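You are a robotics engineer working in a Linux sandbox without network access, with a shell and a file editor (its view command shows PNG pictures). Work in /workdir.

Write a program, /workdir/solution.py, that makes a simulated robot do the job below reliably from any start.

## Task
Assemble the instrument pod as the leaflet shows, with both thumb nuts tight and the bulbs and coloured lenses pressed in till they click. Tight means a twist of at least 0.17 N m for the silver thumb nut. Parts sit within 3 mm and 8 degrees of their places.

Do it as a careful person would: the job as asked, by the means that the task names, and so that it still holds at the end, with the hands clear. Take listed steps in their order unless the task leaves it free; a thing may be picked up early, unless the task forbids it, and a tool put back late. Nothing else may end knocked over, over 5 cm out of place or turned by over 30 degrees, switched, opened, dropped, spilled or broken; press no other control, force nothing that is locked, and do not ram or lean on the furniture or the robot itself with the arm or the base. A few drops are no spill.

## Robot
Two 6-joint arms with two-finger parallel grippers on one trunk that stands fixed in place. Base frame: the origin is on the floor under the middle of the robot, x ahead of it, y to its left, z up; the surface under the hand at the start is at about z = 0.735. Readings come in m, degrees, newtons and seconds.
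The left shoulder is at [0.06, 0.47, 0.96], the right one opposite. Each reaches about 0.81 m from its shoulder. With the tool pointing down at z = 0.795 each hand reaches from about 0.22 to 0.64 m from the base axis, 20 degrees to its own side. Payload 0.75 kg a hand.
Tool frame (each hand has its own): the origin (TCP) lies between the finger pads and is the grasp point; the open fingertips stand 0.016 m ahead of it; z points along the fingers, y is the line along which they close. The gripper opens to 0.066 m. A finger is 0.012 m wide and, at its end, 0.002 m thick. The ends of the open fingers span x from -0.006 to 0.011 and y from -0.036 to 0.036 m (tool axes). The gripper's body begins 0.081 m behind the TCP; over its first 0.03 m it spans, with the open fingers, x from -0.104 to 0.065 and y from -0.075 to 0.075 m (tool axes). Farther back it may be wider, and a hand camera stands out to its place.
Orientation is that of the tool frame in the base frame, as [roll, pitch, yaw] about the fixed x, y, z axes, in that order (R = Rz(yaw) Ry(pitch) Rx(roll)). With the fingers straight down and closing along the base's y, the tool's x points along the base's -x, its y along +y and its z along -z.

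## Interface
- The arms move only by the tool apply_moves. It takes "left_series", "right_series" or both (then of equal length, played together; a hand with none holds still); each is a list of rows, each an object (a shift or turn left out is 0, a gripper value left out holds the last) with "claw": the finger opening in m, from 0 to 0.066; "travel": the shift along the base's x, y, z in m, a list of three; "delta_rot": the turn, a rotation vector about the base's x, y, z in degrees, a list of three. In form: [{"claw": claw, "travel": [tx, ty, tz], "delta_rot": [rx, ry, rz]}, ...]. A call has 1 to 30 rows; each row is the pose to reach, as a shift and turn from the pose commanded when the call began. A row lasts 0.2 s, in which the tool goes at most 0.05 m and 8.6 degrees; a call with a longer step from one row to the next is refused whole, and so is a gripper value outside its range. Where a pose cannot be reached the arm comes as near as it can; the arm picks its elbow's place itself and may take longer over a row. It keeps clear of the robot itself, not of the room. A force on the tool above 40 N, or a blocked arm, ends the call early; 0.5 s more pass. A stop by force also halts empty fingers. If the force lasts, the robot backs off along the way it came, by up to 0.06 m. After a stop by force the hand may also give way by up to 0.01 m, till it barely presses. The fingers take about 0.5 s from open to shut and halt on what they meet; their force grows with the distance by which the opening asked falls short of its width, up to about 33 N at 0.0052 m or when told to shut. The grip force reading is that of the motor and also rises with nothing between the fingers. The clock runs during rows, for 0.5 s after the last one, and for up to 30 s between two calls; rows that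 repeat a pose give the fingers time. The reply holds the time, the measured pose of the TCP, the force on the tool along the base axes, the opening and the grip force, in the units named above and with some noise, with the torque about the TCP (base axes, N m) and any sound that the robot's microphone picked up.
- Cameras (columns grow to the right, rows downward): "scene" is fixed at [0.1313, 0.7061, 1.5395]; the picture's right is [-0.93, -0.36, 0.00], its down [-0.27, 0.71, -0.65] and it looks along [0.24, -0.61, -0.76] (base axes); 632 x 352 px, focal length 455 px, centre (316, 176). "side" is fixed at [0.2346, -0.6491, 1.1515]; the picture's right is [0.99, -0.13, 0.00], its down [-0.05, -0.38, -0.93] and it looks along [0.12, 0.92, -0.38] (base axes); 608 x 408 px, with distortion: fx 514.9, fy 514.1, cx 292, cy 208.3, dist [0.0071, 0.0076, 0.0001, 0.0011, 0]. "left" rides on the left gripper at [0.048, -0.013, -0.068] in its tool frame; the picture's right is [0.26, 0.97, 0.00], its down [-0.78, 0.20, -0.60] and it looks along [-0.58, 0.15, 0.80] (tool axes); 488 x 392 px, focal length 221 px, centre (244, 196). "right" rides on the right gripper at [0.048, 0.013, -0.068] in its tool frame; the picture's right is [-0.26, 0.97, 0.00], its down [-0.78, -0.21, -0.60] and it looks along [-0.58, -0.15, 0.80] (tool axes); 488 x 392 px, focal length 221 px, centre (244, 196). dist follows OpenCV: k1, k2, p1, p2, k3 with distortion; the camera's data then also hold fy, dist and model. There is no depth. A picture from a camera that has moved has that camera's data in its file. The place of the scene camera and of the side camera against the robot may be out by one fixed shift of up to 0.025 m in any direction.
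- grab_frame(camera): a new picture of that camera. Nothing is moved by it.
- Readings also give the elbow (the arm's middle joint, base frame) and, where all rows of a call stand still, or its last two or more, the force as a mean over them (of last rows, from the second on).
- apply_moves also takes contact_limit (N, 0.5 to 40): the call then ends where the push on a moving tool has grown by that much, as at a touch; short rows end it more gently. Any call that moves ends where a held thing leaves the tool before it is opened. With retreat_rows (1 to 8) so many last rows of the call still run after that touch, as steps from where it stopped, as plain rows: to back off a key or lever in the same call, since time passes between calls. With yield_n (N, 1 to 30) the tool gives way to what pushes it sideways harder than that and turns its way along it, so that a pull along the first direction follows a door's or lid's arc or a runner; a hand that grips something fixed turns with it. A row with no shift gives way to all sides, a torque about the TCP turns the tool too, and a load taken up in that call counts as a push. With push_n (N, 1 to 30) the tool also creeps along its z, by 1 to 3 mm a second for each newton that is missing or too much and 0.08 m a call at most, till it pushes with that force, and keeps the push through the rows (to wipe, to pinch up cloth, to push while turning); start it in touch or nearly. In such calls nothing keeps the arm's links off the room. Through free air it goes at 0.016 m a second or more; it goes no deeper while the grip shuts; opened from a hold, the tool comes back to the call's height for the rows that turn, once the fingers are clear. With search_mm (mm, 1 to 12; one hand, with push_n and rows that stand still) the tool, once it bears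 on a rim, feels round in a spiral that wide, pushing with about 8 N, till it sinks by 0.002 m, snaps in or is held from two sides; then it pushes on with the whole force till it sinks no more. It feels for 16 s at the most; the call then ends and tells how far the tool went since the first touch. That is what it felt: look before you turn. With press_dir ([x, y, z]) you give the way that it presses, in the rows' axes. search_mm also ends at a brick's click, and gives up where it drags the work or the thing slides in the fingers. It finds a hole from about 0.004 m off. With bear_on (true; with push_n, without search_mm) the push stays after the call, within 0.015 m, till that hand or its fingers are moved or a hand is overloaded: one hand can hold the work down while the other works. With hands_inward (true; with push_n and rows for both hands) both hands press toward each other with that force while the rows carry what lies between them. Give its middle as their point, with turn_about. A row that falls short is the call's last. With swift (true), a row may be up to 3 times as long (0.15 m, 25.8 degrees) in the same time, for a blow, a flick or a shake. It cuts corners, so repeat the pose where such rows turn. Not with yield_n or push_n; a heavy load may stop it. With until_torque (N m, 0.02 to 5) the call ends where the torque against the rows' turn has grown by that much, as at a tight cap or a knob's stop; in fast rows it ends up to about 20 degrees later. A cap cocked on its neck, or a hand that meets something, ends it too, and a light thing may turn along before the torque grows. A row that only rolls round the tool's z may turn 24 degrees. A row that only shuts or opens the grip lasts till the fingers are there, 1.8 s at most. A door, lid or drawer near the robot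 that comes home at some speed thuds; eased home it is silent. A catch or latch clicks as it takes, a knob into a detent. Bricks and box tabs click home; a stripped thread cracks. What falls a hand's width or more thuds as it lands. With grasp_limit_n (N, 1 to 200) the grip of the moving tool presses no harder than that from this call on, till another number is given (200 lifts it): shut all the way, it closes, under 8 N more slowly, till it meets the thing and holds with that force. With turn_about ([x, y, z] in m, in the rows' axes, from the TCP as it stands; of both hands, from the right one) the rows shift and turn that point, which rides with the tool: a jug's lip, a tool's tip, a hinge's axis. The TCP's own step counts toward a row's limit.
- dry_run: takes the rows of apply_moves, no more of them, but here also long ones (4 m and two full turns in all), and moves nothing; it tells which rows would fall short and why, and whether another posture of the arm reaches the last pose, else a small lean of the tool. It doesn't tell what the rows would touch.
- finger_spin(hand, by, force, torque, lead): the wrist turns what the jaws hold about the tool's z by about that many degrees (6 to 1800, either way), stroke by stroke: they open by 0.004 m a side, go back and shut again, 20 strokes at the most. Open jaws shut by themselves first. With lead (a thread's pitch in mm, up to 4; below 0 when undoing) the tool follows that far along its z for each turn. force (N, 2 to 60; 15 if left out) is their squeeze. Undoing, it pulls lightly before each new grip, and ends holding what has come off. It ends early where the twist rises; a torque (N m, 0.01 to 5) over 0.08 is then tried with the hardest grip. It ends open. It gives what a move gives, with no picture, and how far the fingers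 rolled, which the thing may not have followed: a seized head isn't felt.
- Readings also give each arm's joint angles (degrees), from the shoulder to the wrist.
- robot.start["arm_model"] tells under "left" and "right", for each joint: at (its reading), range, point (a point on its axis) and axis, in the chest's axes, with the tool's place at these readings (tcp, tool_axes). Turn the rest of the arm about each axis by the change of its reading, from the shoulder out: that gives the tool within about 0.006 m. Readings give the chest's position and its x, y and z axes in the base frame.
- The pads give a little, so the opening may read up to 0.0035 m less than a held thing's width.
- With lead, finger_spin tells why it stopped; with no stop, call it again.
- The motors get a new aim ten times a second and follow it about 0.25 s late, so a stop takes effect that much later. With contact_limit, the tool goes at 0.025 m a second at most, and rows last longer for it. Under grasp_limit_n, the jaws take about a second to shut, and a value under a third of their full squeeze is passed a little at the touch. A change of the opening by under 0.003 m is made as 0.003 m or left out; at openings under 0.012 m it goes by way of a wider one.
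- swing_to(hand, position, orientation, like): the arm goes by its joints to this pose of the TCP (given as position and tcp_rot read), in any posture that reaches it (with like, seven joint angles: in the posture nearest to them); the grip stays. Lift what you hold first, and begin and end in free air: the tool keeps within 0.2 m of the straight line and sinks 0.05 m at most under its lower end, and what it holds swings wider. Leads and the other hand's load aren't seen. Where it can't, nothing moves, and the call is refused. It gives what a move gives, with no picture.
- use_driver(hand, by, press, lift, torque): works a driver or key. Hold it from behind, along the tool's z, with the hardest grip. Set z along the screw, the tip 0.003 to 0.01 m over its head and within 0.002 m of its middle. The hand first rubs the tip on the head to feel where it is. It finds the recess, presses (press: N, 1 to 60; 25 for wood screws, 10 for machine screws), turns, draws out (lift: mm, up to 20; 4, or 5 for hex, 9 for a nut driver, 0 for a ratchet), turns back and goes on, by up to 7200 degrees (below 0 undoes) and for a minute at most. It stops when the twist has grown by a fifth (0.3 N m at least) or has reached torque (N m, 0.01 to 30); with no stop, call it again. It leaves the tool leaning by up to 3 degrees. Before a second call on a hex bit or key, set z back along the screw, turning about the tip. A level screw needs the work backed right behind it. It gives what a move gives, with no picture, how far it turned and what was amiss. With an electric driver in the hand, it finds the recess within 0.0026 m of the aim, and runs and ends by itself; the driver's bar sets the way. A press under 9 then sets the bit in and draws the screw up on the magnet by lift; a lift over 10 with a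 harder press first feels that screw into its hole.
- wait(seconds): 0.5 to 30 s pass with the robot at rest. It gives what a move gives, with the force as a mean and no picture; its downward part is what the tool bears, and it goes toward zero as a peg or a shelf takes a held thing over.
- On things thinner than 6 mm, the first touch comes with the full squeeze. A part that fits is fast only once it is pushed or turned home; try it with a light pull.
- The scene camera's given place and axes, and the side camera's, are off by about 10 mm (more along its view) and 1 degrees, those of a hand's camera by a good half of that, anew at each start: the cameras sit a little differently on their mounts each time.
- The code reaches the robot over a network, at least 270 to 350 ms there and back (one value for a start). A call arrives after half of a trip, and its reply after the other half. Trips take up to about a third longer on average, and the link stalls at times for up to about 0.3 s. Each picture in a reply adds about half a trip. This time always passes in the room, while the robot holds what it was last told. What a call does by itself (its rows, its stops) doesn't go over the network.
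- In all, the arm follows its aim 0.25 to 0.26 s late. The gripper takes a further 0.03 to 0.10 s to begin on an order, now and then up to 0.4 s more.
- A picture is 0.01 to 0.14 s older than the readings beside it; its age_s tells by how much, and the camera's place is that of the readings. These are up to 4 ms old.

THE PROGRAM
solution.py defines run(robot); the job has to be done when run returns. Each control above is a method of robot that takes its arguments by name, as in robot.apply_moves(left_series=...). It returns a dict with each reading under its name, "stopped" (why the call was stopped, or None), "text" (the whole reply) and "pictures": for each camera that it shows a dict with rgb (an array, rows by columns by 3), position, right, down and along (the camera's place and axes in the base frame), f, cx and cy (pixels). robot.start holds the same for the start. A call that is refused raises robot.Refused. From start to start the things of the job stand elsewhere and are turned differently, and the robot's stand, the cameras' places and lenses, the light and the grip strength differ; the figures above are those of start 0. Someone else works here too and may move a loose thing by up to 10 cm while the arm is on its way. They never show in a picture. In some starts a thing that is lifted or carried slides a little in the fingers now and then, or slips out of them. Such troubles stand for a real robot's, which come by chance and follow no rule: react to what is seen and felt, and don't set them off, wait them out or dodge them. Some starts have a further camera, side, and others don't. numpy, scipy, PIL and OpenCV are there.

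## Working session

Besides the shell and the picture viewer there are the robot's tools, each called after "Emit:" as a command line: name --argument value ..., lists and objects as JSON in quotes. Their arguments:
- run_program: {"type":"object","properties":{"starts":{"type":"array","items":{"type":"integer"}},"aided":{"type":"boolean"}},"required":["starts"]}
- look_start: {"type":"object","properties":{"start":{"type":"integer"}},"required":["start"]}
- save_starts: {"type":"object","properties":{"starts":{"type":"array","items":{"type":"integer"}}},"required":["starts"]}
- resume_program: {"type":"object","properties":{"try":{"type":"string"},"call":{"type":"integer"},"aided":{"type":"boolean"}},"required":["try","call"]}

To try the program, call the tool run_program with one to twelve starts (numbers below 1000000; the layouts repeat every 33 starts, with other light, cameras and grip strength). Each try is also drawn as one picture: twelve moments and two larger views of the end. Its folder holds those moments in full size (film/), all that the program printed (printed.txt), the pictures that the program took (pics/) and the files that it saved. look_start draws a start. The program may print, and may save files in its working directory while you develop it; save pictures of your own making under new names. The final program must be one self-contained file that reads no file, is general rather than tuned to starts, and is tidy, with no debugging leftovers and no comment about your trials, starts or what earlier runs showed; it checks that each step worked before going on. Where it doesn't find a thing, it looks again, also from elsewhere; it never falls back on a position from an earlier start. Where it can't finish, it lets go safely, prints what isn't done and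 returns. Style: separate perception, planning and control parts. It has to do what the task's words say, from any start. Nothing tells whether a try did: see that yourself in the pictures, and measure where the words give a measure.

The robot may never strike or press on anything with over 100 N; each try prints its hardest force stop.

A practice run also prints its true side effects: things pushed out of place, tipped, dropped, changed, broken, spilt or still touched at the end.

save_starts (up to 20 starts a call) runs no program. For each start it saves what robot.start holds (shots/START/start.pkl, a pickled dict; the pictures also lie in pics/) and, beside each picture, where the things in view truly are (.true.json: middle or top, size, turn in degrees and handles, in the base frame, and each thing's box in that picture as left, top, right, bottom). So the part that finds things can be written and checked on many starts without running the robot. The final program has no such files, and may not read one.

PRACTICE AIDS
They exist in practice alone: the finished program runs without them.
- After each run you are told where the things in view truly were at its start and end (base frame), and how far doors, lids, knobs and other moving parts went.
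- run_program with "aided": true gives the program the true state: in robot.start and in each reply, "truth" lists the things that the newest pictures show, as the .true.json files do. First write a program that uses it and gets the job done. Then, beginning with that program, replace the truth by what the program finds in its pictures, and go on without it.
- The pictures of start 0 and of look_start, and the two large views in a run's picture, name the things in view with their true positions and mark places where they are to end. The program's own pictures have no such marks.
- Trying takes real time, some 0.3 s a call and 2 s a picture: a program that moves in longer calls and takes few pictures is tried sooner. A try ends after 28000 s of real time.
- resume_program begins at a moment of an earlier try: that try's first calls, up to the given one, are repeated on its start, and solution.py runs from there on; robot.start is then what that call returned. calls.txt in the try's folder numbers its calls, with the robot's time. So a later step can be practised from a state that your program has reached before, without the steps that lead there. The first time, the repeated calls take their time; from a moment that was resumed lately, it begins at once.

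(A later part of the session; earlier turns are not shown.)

Emit:
run_program --starts '[168,171,175,176,178,180,183,186,187,188,189,193]'

```text
start 168: the program ran to its end; ended at 2067 s after 1110 calls; force stops 0; side effects: none; picture: runs/031_start168/film.png
truly, at the start (base frame, m): black pod back middle [0.415, -0.08, 0.77], turned -90.0 degrees; speedometer middle [0.374, 0.283, 0.752], turned -87.0 degrees; fuel gauge middle [0.413, 0.122, 0.762], turned -125.0 degrees; teal pod fascia middle [0.551, -0.133, 0.759], turned -77.0 degrees; small panel bulb middle [0.318, 0.246, 0.741], turned 148.0 degrees; small panel bulb middle [0.309, -0.11, 0.751], turned 133.0 degrees; small panel bulb middle [0.331, 0.06, 0.751], turned 107.0 degrees; silver thumb nut middle [0.366, -0.255, 0.751], turned -98.0 degrees; silver thumb nut middle [0.569, -0.406, 0.741], turned 178.0 degrees; green warning lens middle [0.32, -0.16, 0.751], turned 94.0 degrees; blue warning lens middle [0.368, -0.307, 0.751], turned 93.0 degrees; red warning lens middle [0.412, -0.229, 0.751], turned 38.0 degrees; pod parts board middle [0.435, -0.08, 0.745], turned -90.0 degrees; yellow patch lead middle [0.564, -0.565, 0.737]
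truly, at the end (base frame, m): black pod back middle [0.408, -0.081, 0.77], turned -97.0 degrees; speedometer middle [0.416, -0.037, 0.766], turned -97.0 degrees; fuel gauge middle [0.403, -0.134, 0.766], turned -100.0 degrees; teal pod fascia middle [0.408, -0.081, 0.778], turned -97.0 degrees; small panel bulb middle [0.382, -0.086, 0.763], turned -82.0 degrees; small panel bulb middle [0.432, -0.093, 0.763], turned 157.0 degrees; small panel bulb middle [0.407, -0.089, 0.763], turned 66.0 degrees; silver thumb nut middle [0.42, 0.013, 0.789], turned 77.0 degrees; silver thumb nut middle [0.396, -0.176, 0.789], turned -130.0 degrees; green warning lens middle [0.431, -0.092, 0.794], turned 175.0 degrees; blue warning lens middle [0.407, -0.089, 0.794], turned 104.0 degrees; red warning lens middle [0.382, -0.086, 0.794], turned 142.0 degrees; yellow patch lead middle [0.564, -0.565, 0.737]; orange work shirt middle [0.639, 0.445, 0.781], its own corners (two of the hem, then the upper outer ends) [[0.599, 0.485, 0.737], [0.533, 0.411, 0.737], [0.655, 0.385, 0.736], [0.563, 0.552, 0.736]], the middle of its top edge [0.64, 0.447, 0.737], 12% lying open
Trying again: the bulb has moved
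Trying again: the bulb was not where it had been
A thumb nut is tight, with a twist of 0.29 N m read.
A thumb nut is tight, with a twist of 0.27 N m read.
The instrument pod is assembled.

start 171: the program ran to its end; ended at 1872 s after 1018 calls; force stops 0; side effects: none; picture: runs/031_start171/film.png
truly, at the start (base frame, m): black pod back middle [0.357, -0.016, 0.77], turned -88.0 degrees; speedometer middle [0.351, 0.278, 0.762], turned 24.0 degrees; fuel gauge middle [0.511, 0.22, 0.762], turned -172.0 degrees; teal pod fascia middle [0.474, -0.013, 0.759], turned -88.0 degrees; small panel bulb middle [0.254, 0.052, 0.751], turned -118.0 degrees; small panel bulb middle [0.26, 0.002, 0.751], turned -128.0 degrees; small panel bulb middle [0.236, 0.23, 0.751], turned -134.0 degrees; silver thumb nut middle [0.418, -0.192, 0.751], turned -88.0 degrees; silver thumb nut middle [0.526, -0.281, 0.751], turned 59.0 degrees; green warning lens middle [0.388, -0.357, 0.741], turned 75.0 degrees; blue warning lens middle [0.243, -0.278, 0.751], turned -141.0 degrees; red warning lens middle [0.399, -0.154, 0.751], turned 166.0 degrees; pod parts board middle [0.377, -0.016, 0.745], turned -88.0 degrees; yellow patch lead middle [0.514, -0.515, 0.737]
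truly, at the end (base frame, m): black pod back middle [0.354, -0.01, 0.77], turned -101.0 degrees; speedometer middle [0.365, 0.034, 0.766], turned -101.0 degrees; fuel gauge middle [0.346, -0.062, 0.766], turned -103.0 degrees; teal pod fascia middle [0.354, -0.01, 0.778], turned -101.0 degrees; small panel bulb middle [0.353, -0.018, 0.763], turned 82.0 degrees; small panel bulb middle [0.377, -0.022, 0.763], turned 139.0 degrees; small panel bulb middle [0.328, -0.013, 0.763], turned 65.0 degrees; silver thumb nut middle [0.337, -0.103, 0.789], turned -105.0 degrees; silver thumb nut middle [0.372, 0.083, 0.789], turned -158.0 degrees; green warning lens middle [0.378, -0.022, 0.794], turned -70.0 degrees; blue warning lens middle [0.353, -0.018, 0.794], turned -43.0 degrees; red warning lens middle [0.328, -0.013, 0.794], turned -86.0 degrees; yellow patch lead middle [0.514, -0.515, 0.737]; orange work shirt middle [0.589, 0.495, 0.781], its own corners (two of the hem, then the upper outer ends) [[0.549, 0.535, 0.737], [0.483, 0.46, 0.737], [0.605, 0.435, 0.736], [0.513, 0.601, 0.736]], the middle of its top edge [0.59, 0.497, 0.737], 12% lying open; yellow plug middle [0.609, -0.479, 0.741], turned -90.0 degrees; yellow plug middle [0.609, -0.551, 0.741], turned -90.0 degrees
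A thumb nut is tight, with a twist of 0.33 N m read.
A thumb nut is tight, with a twist of 0.34 N m read.
The instrument pod is assembled.

start 175: the program ran to its end; ended at 1998 s after 1083 calls; force stops 0; side effects: none; picture: runs/031_start175/film.png
truly, at the start (base frame, m): black pod back middle [0.415, 0.094, 0.77], turned -89.0 degrees; speedometer middle [0.501, 0.39, 0.762], turned 75.0 degrees; fuel gauge middle [0.519, 0.256, 0.762], turned 23.0 degrees; teal pod fascia middle [0.532, 0.096, 0.759], turned -89.0 degrees; small panel bulb middle [0.334, 0.19, 0.751], turned 83.0 degrees; small panel bulb middle [0.309, 0.105, 0.751], turned 98.0 degrees; small panel bulb middle [0.264, 0.143, 0.741], turned 4.0 degrees; silver thumb nut middle [0.59, -0.066, 0.746], turned -14.0 degrees; silver thumb nut middle [0.541, -0.149, 0.751], turned 19.0 degrees; green warning lens middle [0.328, -0.163, 0.751], turned -132.0 degrees; blue warning lens middle [0.335, -0.024, 0.751], turned -132.0 degrees; red warning lens middle [0.434, -0.049, 0.751], turned -121.0 degrees; pod parts board middle [0.435, 0.094, 0.745], turned -89.0 degrees; yellow patch lead middle [0.564, -0.365, 0.737]
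truly, at the end (base frame, m): black pod back middle [0.409, 0.099, 0.77], turned -93.0 degrees; speedometer middle [0.414, 0.144, 0.766], turned -93.0 degrees; fuel gauge middle [0.409, 0.046, 0.766], turned -94.0 degrees; teal pod fascia middle [0.41, 0.099, 0.778], turned -93.0 degrees; small panel bulb middle [0.409, 0.091, 0.763], turned -170.0 degrees; small panel bulb middle [0.434, 0.09, 0.763], turned -168.0 degrees; small panel bulb middle [0.384, 0.092, 0.763], turned 177.0 degrees; silver thumb nut middle [0.414, 0.194, 0.789], turned 115.0 degrees; silver thumb nut middle [0.405, 0.004, 0.789], turned -84.0 degrees; green warning lens middle [0.435, 0.09, 0.794], turned -153.0 degrees; blue warning lens middle [0.41, 0.091, 0.794], turned -153.0 degrees; red patch lead middle [0.564, -0.495, 0.737]; yellow patch lead middle [0.564, -0.365, 0.737]
A thumb nut is tight, with a twist of 0.25 N m read.
Trying again: the fingers slipped off the thumb nut
A thumb nut is tight, with a twist of 0.21 N m read.
The instrument pod is assembled.

start 176: the program ran to its end; ended at 1973 s after 1041 calls; force stops 0; side effects: none; picture: runs/031_start176/film.png
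truly, at the start (base frame, m): black pod back middle [0.413, 0.145, 0.77], turned -91.0 degrees; speedometer middle [0.434, 0.457, 0.759], turned -176.0 degrees; fuel gauge middle [0.401, 0.36, 0.762], turned -103.0 degrees; teal pod fascia middle [0.53, 0.142, 0.759], turned -91.0 degrees; small panel bulb middle [0.355, 0.457, 0.741], turned 146.0 degrees; small panel bulb middle [0.281, 0.334, 0.741], turned -177.0 degrees; small panel bulb middle [0.332, 0.22, 0.751], turned -112.0 degrees; silver thumb nut middle [0.437, -0.02, 0.751], turned 114.0 degrees; silver thumb nut middle [0.567, -0.106, 0.751], turned -124.0 degrees; green warning lens middle [0.322, -0.007, 0.751], turned 133.0 degrees; blue warning lens middle [0.412, -0.089, 0.751], turned -124.0 degrees; red warning lens middle [0.372, -0.011, 0.751], turned -180.0 degrees; pod parts board middle [0.433, 0.144, 0.745], turned -91.0 degrees
truly, at the end (base frame, m): black pod back middle [0.406, 0.146, 0.77], turned -96.0 degrees; speedometer middle [0.413, 0.19, 0.766], turned -96.0 degrees; fuel gauge middle [0.403, 0.093, 0.766], turned -99.0 degrees; teal pod fascia middle [0.406, 0.146, 0.778], turned -96.0 degrees; small panel bulb middle [0.381, 0.141, 0.763], turned 68.0 degrees; small panel bulb middle [0.406, 0.138, 0.763], turned -171.0 degrees; small panel bulb middle [0.43, 0.135, 0.763], turned -156.0 degrees; silver thumb nut middle [0.417, 0.24, 0.789], turned -134.0 degrees; silver thumb nut middle [0.396, 0.051, 0.789], turned -174.0 degrees; green warning lens middle [0.43, 0.136, 0.794], turned -95.0 degrees; blue warning lens middle [0.405, 0.138, 0.794], turned -144.0 degrees; red warning lens middle [0.381, 0.141, 0.794], turned -112.0 degrees; red patch lead middle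 [0.564, -0.445, 0.737]; yellow patch lead middle [0.564, -0.315, 0.737]; pod parts board middle [0.433, 0.145, 0.745], turned -91.0 degrees
Trying again: the right camera's picture did not match the board
A thumb nut is tight, with a twist of 0.29 N m read.
A thumb nut is tight, with a twist of 0.29 N m read.
The instrument pod is assembled.

start 178: the program ran to its end; ended at 2068 s after 1099 calls; force stops 0; side effects: none; picture: runs/031_start178/film.png
truly, at the start (base frame, m): black pod back middle [0.415, 0.02, 0.77], turned -90.0 degrees; speedometer middle [0.461, 0.241, 0.762], turned -2.0 degrees; fuel gauge middle [0.601, 0.26, 0.752], turned -78.0 degrees; teal pod fascia middle [0.519, 0.033, 0.759], turned 89.0 degrees; small panel bulb middle [0.294, 0.157, 0.751], turned 11.0 degrees; small panel bulb middle [0.313, 0.346, 0.741], turned 104.0 degrees; small panel bulb middle [0.281, 0.038, 0.741], turned -179.0 degrees; silver thumb nut middle [0.596, -0.022, 0.741], turned 76.0 degrees; silver thumb nut middle [0.533, -0.307, 0.741], turned -52.0 degrees; green warning lens middle [0.317, -0.029, 0.751], turned 155.0 degrees; blue warning lens middle [0.293, -0.114, 0.751], turned -166.0 degrees; red warning lens middle [0.61, -0.084, 0.741], turned -66.0 degrees; pod parts board middle [0.435, 0.02, 0.745], turned -90.0 degrees
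truly, at the end (base frame, m): black pod back middle [0.409, 0.021, 0.77], turned -94.0 degrees; speedometer middle [0.413, 0.065, 0.766], turned -96.0 degrees; fuel gauge middle [0.406, -0.032, 0.766], turned -95.0 degrees; teal pod fascia middle [0.409, 0.021, 0.778], turned -94.0 degrees; small panel bulb middle [0.433, 0.011, 0.763], turned 161.0 degrees; small panel bulb middle [0.383, 0.015, 0.763], turned 71.0 degrees; small panel bulb middle [0.408, 0.013, 0.763], turned -165.0 degrees; silver thumb nut middle [0.415, 0.116, 0.789], turned 14.0 degrees; silver thumb nut middle [0.402, -0.074, 0.789], turned 159.0 degrees; green warning lens middle [0.433, 0.011, 0.794], turned -94.0 degrees; blue warning lens middle [0.408, 0.013, 0.794], turned -169.0 degrees; red warning lens middle [0.383, 0.015, 0.794], turned -93.0 degrees; yellow patch lead middle [0.564, -0.465, 0.737]; red patch lead middle [0.564, -0.595, 0.737]; orange work shirt middle [0.639, 0.545, 0.781], its own corners (two of the hem, then the upper outer ends) [[0.599, 0.585, 0.737], [0.533, 0.51, 0.737], [0.655, 0.485, 0.736], [0.563, 0.651, 0.736]], the middle of its top edge [0.64, 0.547, 0.737], 12% lying open
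A thumb nut is tight, with a twist of 0.34 N m read.
A thumb nut is tight, with a twist of 0.35 N m read.
The instrument pod is assembled.

start 180: the program ran to its end; ended at 898 s after 592 calls; force stops 0; side effects: none; picture: runs/031_start180/film.png
truly, at the start (base frame, m): black pod back middle [0.423, -0.063, 0.77], turned -87.0 degrees; speedometer middle [0.589, 0.132, 0.759], turned 179.0 degrees; fuel gauge middle [0.469, 0.211, 0.762], turned 5.0 degrees; teal pod fascia middle [0.54, -0.055, 0.759], turned -87.0 degrees; small panel bulb middle [0.307, 0.213, 0.751], turned -76.0 degrees; small panel bulb middle [0.348, 0.055, 0.751], turned 61.0 degrees; small panel bulb middle [0.278, 0.004, 0.741], turned -172.0 degrees; silver thumb nut middle [0.478, -0.198, 0.751], turned -173.0 degrees; silver thumb nut middle [0.532, -0.406, 0.741], turned -57.0 degrees; green warning lens middle [0.308, -0.047, 0.751], turned 82.0 degrees; blue warning lens middle [0.475, -0.281, 0.751], turned 18.0 degrees; red warning lens middle [0.561, -0.221, 0.751], turned -107.0 degrees; pod parts board middle [0.443, -0.061, 0.745], turned -87.0 degrees
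truly, at the end (base frame, m): black pod back middle [0.418, -0.063, 0.77], turned -87.0 degrees; speedometer middle [0.589, 0.132, 0.759], turned 179.0 degrees; fuel gauge middle [0.469, 0.211, 0.762], turned 5.0 degrees; teal pod fascia middle [0.54, -0.055, 0.759], turned -87.0 degrees; small panel bulb middle [0.419, -0.071, 0.763], turned 168.0 degrees; small panel bulb middle [0.444, -0.07, 0.763], turned 153.0 degrees; small panel bulb middle [0.431, -0.066, 0.762], turned -72.0 degrees; silver thumb nut middle [0.478, -0.198, 0.751], turned -173.0 degrees; silver thumb nut middle [0.532, -0.406, 0.741], turned -57.0 degrees; green warning lens middle [0.308, -0.047, 0.752], turned 89.0 degrees; blue warning lens middle [0.475, -0.281, 0.752], turned 29.0 degrees; red warning lens middle [0.561, -0.221, 0.752], turned -109.0 degrees; yellow patch lead middle [0.564, -0.565, 0.737]; orange work shirt middle [0.639, 0.445, 0.781], its own corners (two of the hem, then the upper outer ends) [[0.599, 0.485, 0.737], [0.533, 0.41, 0.737], [0.655, 0.385, 0.736], [0.563, 0.551, 0.736]], the middle of its top edge [0.64, 0.447, 0.737], 12% lying open
Trying again: the bulb is not home in its place
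Trying again: no bulb was found
Trying again: no bulb was found
Trying again: no bulb was found
Trying again: no bulb was found
Trying again: no bulb was found
Trying again: no bulb was found
Stopped because no bulb was found. Not done: bulb, speedometer, fuel gauge, fascia, thumb nut, thumb nut, green lens, blue lens, red lens.

start 183: the program ran to its end; ended at 2012 s after 1063 calls; force stops 0; side effects: none; picture: runs/031_start183/film.png
truly, at the start (base frame, m): black pod back middle [0.365, 0.07, 0.77], turned -90.0 degrees; speedometer middle [0.385, 0.383, 0.759], turned 159.0 degrees; fuel gauge middle [0.468, 0.347, 0.762], turned 155.0 degrees; teal pod fascia middle [0.482, 0.07, 0.759], turned -90.0 degrees; small panel bulb middle [0.288, 0.137, 0.751], turned -167.0 degrees; small panel bulb middle [0.265, 0.223, 0.751], turned 154.0 degrees; small panel bulb middle [0.221, 0.061, 0.741], turned 179.0 degrees; silver thumb nut middle [0.418, -0.073, 0.751], turned 43.0 degrees; silver thumb nut middle [0.445, -0.209, 0.751], turned 176.0 degrees; green warning lens middle [0.377, -0.186, 0.751], turned -137.0 degrees; blue warning lens middle [0.26, -0.253, 0.741], turned 56.0 degrees; red warning lens middle [0.548, -0.036, 0.741], turned -119.0 degrees; pod parts board middle [0.385, 0.07, 0.745], turned -90.0 degrees
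truly, at the end (base frame, m): black pod back middle [0.363, 0.072, 0.77], turned -96.0 degrees; speedometer middle [0.369, 0.116, 0.766], turned -96.0 degrees; teal pod fascia middle [0.363, 0.072, 0.778], turned -96.0 degrees; small panel bulb middle [0.387, 0.061, 0.763], turned -156.0 degrees; small panel bulb middle [0.337, 0.066, 0.763], turned 68.0 degrees; small panel bulb middle [0.362, 0.064, 0.763], turned -128.0 degrees; silver thumb nut middle [0.374, 0.166, 0.789], turned -150.0 degrees; green warning lens middle [0.387, 0.062, 0.794], turned -80.0 degrees; blue warning lens middle [0.362, 0.064, 0.794], turned -82.0 degrees; red warning lens middle [0.337, 0.067, 0.794], turned -80.0 degrees; yellow patch lead middle [0.514, -0.415, 0.737]; red patch lead middle [0.514, -0.545, 0.737]; orange work shirt middle [0.589, 0.595, 0.781], its own corners (two of the hem, then the upper outer ends) [[0.549, 0.635, 0.737], [0.483, 0.56, 0.737], [0.605, 0.535, 0.736], [0.513, 0.701, 0.736]], the middle of its top edge [0.59, 0.597, 0.737], 12% lying open; yellow plug middle [0.609, -0.451, 0.741], turned -90.0 degrees; yellow plug middle [0.609, -0.379, 0.741], turned -90.0 degrees; red plug middle [0.609, -0.509, 0.741], turned -90.0 degrees
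Trying again: the fuel gauge was not where it had been
A thumb nut is tight, with a twist of 0.32 N m read.
A thumb nut is tight, with a twist of 0.27 N m read.
The instrument pod is assembled.

start 186: the program ran to its end; ended at 2210 s after 1304 calls; force stops 0; side effects: none; picture: runs/031_start186/film.png
truly, at the start (base frame, m): black pod back middle [0.403, -0.086, 0.77], turned -91.0 degrees; speedometer middle [0.538, 0.142, 0.762], turned 139.0 degrees; fuel gauge middle [0.426, 0.237, 0.752], turned -18.0 degrees; teal pod fascia middle [0.53, -0.04, 0.759], turned 86.0 degrees; small panel bulb middle [0.314, 0.008, 0.751], turned -78.0 degrees; small panel bulb middle [0.317, -0.038, 0.751], turned -162.0 degrees; small panel bulb middle [0.31, 0.148, 0.751], turned 177.0 degrees; silver thumb nut middle [0.536, -0.253, 0.751], turned 39.0 degrees; silver thumb nut middle [0.513, -0.374, 0.751], turned -90.0 degrees; green warning lens middle [0.362, -0.377, 0.751], turned 70.0 degrees; blue warning lens middle [0.325, -0.146, 0.751], turned -160.0 degrees; red warning lens middle [0.6, -0.248, 0.741], turned 43.0 degrees; pod parts board middle [0.423, -0.086, 0.745], turned -91.0 degrees
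truly, at the end (base frame, m): black pod back middle [0.401, -0.088, 0.77], turned -96.0 degrees; speedometer middle [0.408, -0.044, 0.766], turned -96.0 degrees; fuel gauge middle [0.398, -0.141, 0.766], turned -95.0 degrees; teal pod fascia middle [0.402, -0.088, 0.778], turned -97.0 degrees; small panel bulb middle [0.401, -0.096, 0.763], turned -172.0 degrees; small panel bulb middle [0.425, -0.099, 0.763], turned 174.0 degrees; small panel bulb middle [0.376, -0.094, 0.763], turned 62.0 degrees; silver thumb nut middle [0.412, 0.006, 0.789], turned 28.0 degrees; silver thumb nut middle [0.391, -0.183, 0.789], turned -51.0 degrees; green warning lens middle [0.426, -0.099, 0.794], turned 159.0 degrees; blue warning lens middle [0.166, -0.056, 0.052], turned -79.0 degrees; red warning lens middle [0.6, -0.248, 0.741], turned 43.0 degrees; yellow patch lead middle [0.564, -0.565, 0.737]; orange work shirt middle [0.639, 0.445, 0.781], its own corners (two of the hem, then the upper outer ends) [[0.599, 0.485, 0.737], [0.533, 0.41, 0.737], [0.655, 0.385, 0.736], [0.563, 0.551, 0.736]], the middle of its top edge [0.64, 0.447, 0.737], 12% lying open
Trying again: the right arm was stopped on its way: stopped (right hand): the held thing left the tool; the commanded pose is now the measured one
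A thumb nut is tight, with a twist of 0.24 N m read.
A thumb nut is tight, with a twist of 0.29 N m read.
Trying again: the blue lens was not where it had been
Trying again: no blue lens was found
Trying again: no blue lens was found
Trying again: no blue lens was found
Trying again: no blue lens was found
Trying again: no blue lens was found
Stopped because no blue lens was found. Not done: blue lens, red lens.

start 187: the program ran to its end; ended at 1844 s after 969 calls; force stops 0; side effects: none; picture: runs/031_start187/film.png
truly, at the start (base frame, m): black pod back middle [0.415, 0.02, 0.77], turned -90.0 degrees; speedometer middle [0.402, 0.337, 0.759], turned 129.0 degrees; fuel gauge middle [0.445, 0.217, 0.762], turned -96.0 degrees; teal pod fascia middle [0.532, 0.02, 0.759], turned -90.0 degrees; small panel bulb middle [0.298, 0.336, 0.741], turned -170.0 degrees; small panel bulb middle [0.326, 0.277, 0.751], turned -18.0 degrees; small panel bulb middle [0.314, 0.12, 0.751], turned 179.0 degrees; silver thumb nut middle [0.507, -0.123, 0.751], turned -51.0 degrees; silver thumb nut middle [0.578, -0.182, 0.751], turned 111.0 degrees; green warning lens middle [0.421, -0.3, 0.741], turned -78.0 degrees; blue warning lens middle [0.327, -0.201, 0.751], turned 175.0 degrees; red warning lens middle [0.417, -0.15, 0.751], turned 19.0 degrees; pod parts board middle [0.435, 0.02, 0.745], turned -90.0 degrees
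truly, at the end (base frame, m): black pod back middle [0.414, 0.019, 0.77], turned -100.0 degrees; speedometer middle [0.424, 0.064, 0.766], turned -101.0 degrees; fuel gauge middle [0.406, -0.032, 0.766], turned -100.0 degrees; teal pod fascia middle [0.414, 0.02, 0.778], turned -100.0 degrees; small panel bulb middle [0.388, 0.016, 0.763], turned 65.0 degrees; small panel bulb middle [0.413, 0.012, 0.763], turned 153.0 degrees; small panel bulb middle [0.437, 0.007, 0.763], turned 166.0 degrees; silver thumb nut middle [0.397, -0.074, 0.789], turned -175.0 degrees; silver thumb nut middle [0.431, 0.113, 0.789], turned 104.0 degrees; green warning lens middle [0.438, 0.008, 0.794], turned -85.0 degrees; blue warning lens middle [0.413, 0.012, 0.794], turned -160.0 degrees; red warning lens middle [0.388, 0.017, 0.794], turned -160.0 degrees; yellow patch lead middle [0.564, -0.465, 0.737]; red patch lead middle [0.564, -0.595, 0.737]; orange work shirt middle [0.639, 0.545, 0.781], its own corners (two of the hem, then the upper outer ends) [[0.599, 0.585, 0.737], [0.533, 0.51, 0.737], [0.655, 0.485, 0.736], [0.563, 0.651, 0.736]], the middle of its top edge [0.64, 0.547, 0.737], 12% lying open
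A thumb nut is tight, with a twist of 0.32 N m read.
A thumb nut is tight, with a twist of 0.29 N m read.
The instrument pod is assembled.

start 188: the program ran to its end; ended at 1887 s after 1044 calls; force stops 0; side effects: none; picture: runs/031_start188/film.png
truly, at the start (base frame, m): black pod back middle [0.409, 0.026, 0.77], turned -93.0 degrees; speedometer middle [0.374, 0.36, 0.752], turned -51.0 degrees; fuel gauge middle [0.394, 0.254, 0.762], turned -101.0 degrees; teal pod fascia middle [0.526, 0.019, 0.759], turned -93.0 degrees; small panel bulb middle [0.248, 0.027, 0.741], turned 0.0 degrees; small panel bulb middle [0.342, 0.156, 0.751], turned -54.0 degrees; small panel bulb middle [0.317, -0.031, 0.751], turned 33.0 degrees; silver thumb nut middle [0.528, -0.13, 0.751], turned -67.0 degrees; silver thumb nut middle [0.507, -0.287, 0.747], turned 93.0 degrees; green warning lens middle [0.294, -0.176, 0.751], turned -155.0 degrees; blue warning lens middle [0.4, -0.183, 0.751], turned -5.0 degrees; red warning lens middle [0.442, -0.131, 0.751], turned 32.0 degrees; pod parts board middle [0.429, 0.025, 0.745], turned -93.0 degrees; yellow patch lead middle [0.564, -0.465, 0.737]; yellow plug middle [0.659, -0.429, 0.741], turned -90.0 degrees
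truly, at the end (base frame, m): black pod back middle [0.4, 0.039, 0.77], turned -108.0 degrees; speedometer middle [0.416, 0.081, 0.766], turned -107.0 degrees; fuel gauge middle [0.386, -0.012, 0.766], turned -109.0 degrees; teal pod fascia middle [0.401, 0.039, 0.778], turned -108.0 degrees; small panel bulb middle [0.374, 0.039, 0.763], turned -156.0 degrees; small panel bulb middle [0.398, 0.031, 0.763], turned 163.0 degrees; small panel bulb middle [0.421, 0.023, 0.763], turned 167.0 degrees; silver thumb nut middle [0.43, 0.129, 0.789], turned -86.0 degrees; silver thumb nut middle [0.37, -0.052, 0.789], turned 77.0 degrees; green warning lens middle [0.422, 0.024, 0.794], turned -169.0 degrees; blue warning lens middle [0.398, 0.032, 0.794], turned 130.0 degrees; red warning lens middle [0.374, 0.04, 0.794], turned -154.0 degrees; yellow patch lead middle [0.564, -0.465, 0.737]; red patch lead middle [0.564, -0.595, 0.737]; orange work shirt middle [0.639, 0.545, 0.781], its own corners (two of the hem, then the upper outer ends) [[0.599, 0.585, 0.737], [0.533, 0.51, 0.737], [0.655, 0.485, 0.736], [0.563, 0.651, 0.736]], the middle of its top edge [0.64, 0.547, 0.737], 12% lying open
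A thumb nut is tight, with a twist of 0.32 N m read.
Trying again: the pod has moved
Trying again: the pod has moved
Trying again: the pod has moved
Trying again: the pod has moved
Trying again: the pod has moved
A thumb nut is tight, with a twist of 0.31 N m read.
Trying again: the blue lens has moved
Trying again: the blue lens was not where it had been
The instrument pod is assembled.

start 189: the program ran to its end; ended at 1931 s after 1054 calls; force stops 0; side effects: none; picture: runs/031_start189/film.png
truly, at the start (base frame, m): black pod back middle [0.308, 0.086, 0.77], turned -87.0 degrees; speedometer middle [0.397, 0.269, 0.762], turned -175.0 degrees; fuel gauge middle [0.474, 0.365, 0.757], turned 176.0 degrees; teal pod fascia middle [0.425, 0.092, 0.759], turned -87.0 degrees; small panel bulb middle [0.203, 0.135, 0.751], turned 25.0 degrees; small panel bulb middle [0.209, 0.174, 0.751], turned 28.0 degrees; small panel bulb middle [0.227, 0.396, 0.741], turned -124.0 degrees; silver thumb nut middle [0.476, -0.113, 0.751], turned -40.0 degrees; silver thumb nut middle [0.461, -0.193, 0.751], turned 104.0 degrees; green warning lens middle [0.271, -0.255, 0.741], turned -119.0 degrees; blue warning lens middle [0.233, -0.112, 0.751], turned 16.0 degrees; red warning lens middle [0.433, -0.06, 0.751], turned 147.0 degrees; pod parts board middle [0.328, 0.087, 0.745], turned -87.0 degrees; pod leaflet middle [0.639, 0.016, 0.868], turned -94.0 degrees; orange work shirt middle [0.539, 0.595, 0.781], its own corners (two of the hem, then the upper outer ends) [[0.499, 0.635, 0.737], [0.433, 0.56, 0.737], [0.555, 0.535, 0.736], [0.463, 0.701, 0.736]], the middle of its top edge [0.54, 0.597, 0.737], 12% lying open
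truly, at the end (base frame, m): black pod back middle [0.305, 0.09, 0.77], turned -96.0 degrees; speedometer middle [0.311, 0.134, 0.766], turned -96.0 degrees; fuel gauge middle [0.301, 0.037, 0.766], turned -94.0 degrees; teal pod fascia middle [0.305, 0.09, 0.778], turned -96.0 degrees; small panel bulb middle [0.304, 0.082, 0.763], turned 83.0 degrees; small panel bulb middle [0.279, 0.085, 0.763], turned 70.0 degrees; silver thumb nut middle [0.314, 0.185, 0.789], turned -51.0 degrees; silver thumb nut middle [0.295, -0.004, 0.789], turned -133.0 degrees; green warning lens middle [0.329, 0.079, 0.794], turned -81.0 degrees; blue warning lens middle [0.304, 0.082, 0.794], turned -82.0 degrees; red warning lens middle [0.279, 0.085, 0.794], turned 84.0 degrees; yellow patch lead middle [0.464, -0.415, 0.737]; red patch lead middle [0.464, -0.545, 0.737]; orange work shirt middle [0.539, 0.595, 0.781], its own corners (two of the hem, then the upper outer ends) [[0.499, 0.635, 0.737], [0.433, 0.56, 0.737], [0.555, 0.535, 0.736], [0.463, 0.701, 0.736]], the middle of its top edge [0.54, 0.597, 0.737], 12% lying open; yellow plug middle [0.559, -0.451, 0.741], turned -90.0 degrees; yellow plug middle [0.559, -0.379, 0.741], turned -90.0 degrees
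A thumb nut is tight, with a twist of 0.31 N m read.
A thumb nut is tight, with a twist of 0.29 N m read.
The instrument pod is assembled.

start 193: the program ran to its end; ended at 2047 s after 1134 calls; force stops 0; side effects: none; picture: runs/031_start193/film.png
truly, at the start (base frame, m): black pod back middle [0.317, -0.032, 0.77], turned -89.0 degrees; speedometer middle [0.311, 0.152, 0.762], turned -117.0 degrees; fuel gauge middle [0.477, 0.2, 0.762], turned -129.0 degrees; teal pod fascia middle [0.434, -0.03, 0.759], turned -89.0 degrees; small panel bulb middle [0.205, 0.257, 0.751], turned -128.0 degrees; small panel bulb middle [0.206, -0.032, 0.751], turned 37.0 degrees; small panel bulb middle [0.227, 0.078, 0.751], turned -157.0 degrees; silver thumb nut middle [0.35, -0.217, 0.751], turned -175.0 degrees; silver thumb nut middle [0.496, -0.316, 0.746], turned 133.0 degrees; green warning lens middle [0.236, 0.047, 0.751], turned 44.0 degrees; blue warning lens middle [0.26, -0.294, 0.751], turned -22.0 degrees; red warning lens middle [0.388, -0.203, 0.751], turned 18.0 degrees; pod parts board middle [0.337, -0.032, 0.745], turned -89.0 degrees; pod leaflet middle [0.655, 0.045, 0.868], turned -99.0 degrees
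truly, at the end (base frame, m): black pod back middle [0.32, -0.029, 0.77], turned -99.0 degrees; speedometer middle [0.329, 0.015, 0.766], turned -98.0 degrees; fuel gauge middle [0.313, -0.082, 0.766], turned -101.0 degrees; teal pod fascia middle [0.32, -0.03, 0.778], turned -99.0 degrees; small panel bulb middle [0.294, -0.033, 0.763], turned 96.0 degrees; small panel bulb middle [0.343, -0.041, 0.763], turned -39.0 degrees; small panel bulb middle [0.318, -0.037, 0.763], turned 81.0 degrees; silver thumb nut middle [0.335, 0.065, 0.789], turned 29.0 degrees; silver thumb nut middle [0.304, -0.123, 0.789], turned -143.0 degrees; green warning lens middle [0.343, -0.041, 0.794], turned 66.0 degrees; blue warning lens middle [0.319, -0.037, 0.794], turned -39.0 degrees; red warning lens middle [0.294, -0.034, 0.794], turned -39.0 degrees; orange work shirt middle [0.539, 0.495, 0.781], its own corners (two of the hem, then the upper outer ends) [[0.499, 0.535, 0.737], [0.433, 0.46, 0.737], [0.555, 0.435, 0.736], [0.463, 0.601, 0.736]], the middle of its top edge [0.54, 0.497, 0.737], 12% lying open; yellow patch lead middle [0.464, -0.515, 0.737]; red patch lead middle [0.464, -0.645, 0.737]; yellow plug middle [0.559, -0.551, 0.741], turned -90.0 degrees
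A thumb nut is tight, with a twist of 0.28 N m read.
A thumb nut is tight, with a twist of 0.23 N m read.
The instrument pod is assembled.
```

```bash
cd /workdir; cat cm.py mont.py | cut -c1-200; ls runs/031_start180/pics/*.png | wc -l; grep -n -i -E "heard|stopped|left the" runs/031_start180/calls.txt | cut -c1-200 | head; head -3 runs/031_start180/calls.txt | cut -c1-200; echo; grep -n -i -E "heard|left the" runs/031_start186/calls.txt | cut -c1-200 | head -20
```

```text
import sys,os
run,a,b=sys.argv[1],int(sys.argv[2]),int(sys.argv[3])
pics=sorted(int(f.split('_')[0]) for f in os.listdir(f'runs/{run}/pics') if f.endswith('.png') and not f.startswith('000'))
k=0;last=0;cur=0
for l in open(f'runs/{run}/calls.txt'):
    w=l.split()
    if len(w)<4 or not w[0].isdigit(): continue
    t=float(w[1]);tag=''
    if w[3]=='grab_frame': cur=pics[k];tag='pic %d'%cur;k+=1
    if a<=cur<=b: print(w[0],'+%.1f'%(t-last),*w[3:],tag,end='; ')
    last=t
print()
import sys
from PIL import Image, ImageDraw
def mont(files,out,cols=3,scale=1.0,crop=None):
    ims=[]
    for f in files:
        im=Image.open(f).convert('RGB')
        if crop: im=im.crop(crop)
        if scale!=1: im=im.resize((int(im.width*scale),int(im.height*scale)),Image.LANCZOS)
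        ImageDraw.Draw(im).text((3,3),f.split('/')[-1],fill=(255,255,0))
        ims.append(im)
    w=max(i.width for i in ims);h=max(i.height for i in ims)
    W=Image.new('RGB',(w*min(cols,len(ims)),h*((len(ims)+cols-1)//cols)))
    for k,i in enumerate(ims): W.paste(i,((k%cols)*w,(k//cols)*h))
    W.save(out)
if __name__=='__main__':
    mont(sys.argv[4:],sys.argv[1],int(sys.argv[2]),float(sys.argv[3]))
231
1 1.7 s swing_to
2 3.5 s swing_to
3 3.8 s grab_frame
```

```bash
cd /workdir && ls && wc -l src/*.py
```

```text
D.pkl
D2.pkl
M.pkl
M2.pkl
POOL.pkl
RUNS.pkl
S.pkl
__pycache__
a.py
an1.py
an2.py
an3.py
an4.py
an5.py
b.py
ba.py
ba2.py
build.py
cm.py
core.py
devkit.py
dv.py
ed.py
final_024.py
final_026.py
final_031.py
fing.py
fing2.py
lib0.py
lint.py
m1.py
m10.py
m11.py
m12.py
m13.py
m14.py
m15.py
m16.py
m17.py
m18.py
m18a.txt
m18b.txt
m19.py
m2.py
m20.py
m21.py
m21a.txt
m21b.txt
m22.py
m23.py
m24.py
m25.py
m26.py
m27.py
m28.py
m29.py
m3.py
m30.py
m31.py
m32.py
m33.py
m4.py
m5.py
m5a.txt
m5b.txt
m5c.txt
m5d.txt
m6.py
m7.py
m8.py
m9.py
mon.sh
mont.py
pics
pool.py
rp.py
runs
shots
solution.py
src
src_017
src_020
src_021
src_022
src_023
src_024
src_026
src_031
start0
sv.py
t1.py
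t2.py
truth.py
v
vis0.py
x1.py
x10.py
x11.py
x12.py
x2.py
x3.py
x4.py
x5.py
x6.py
x7.py
x8.py
x9.py
   198 src/a_geometry.py
   168 src/b_edges.py
   106 src/c_shapes.py
   262 src/d_calibration.py
   553 src/e_parts.py
   548 src/f_planning.py
   348 src/g_control.py
   539 src/h_task.py
  2722 total
```

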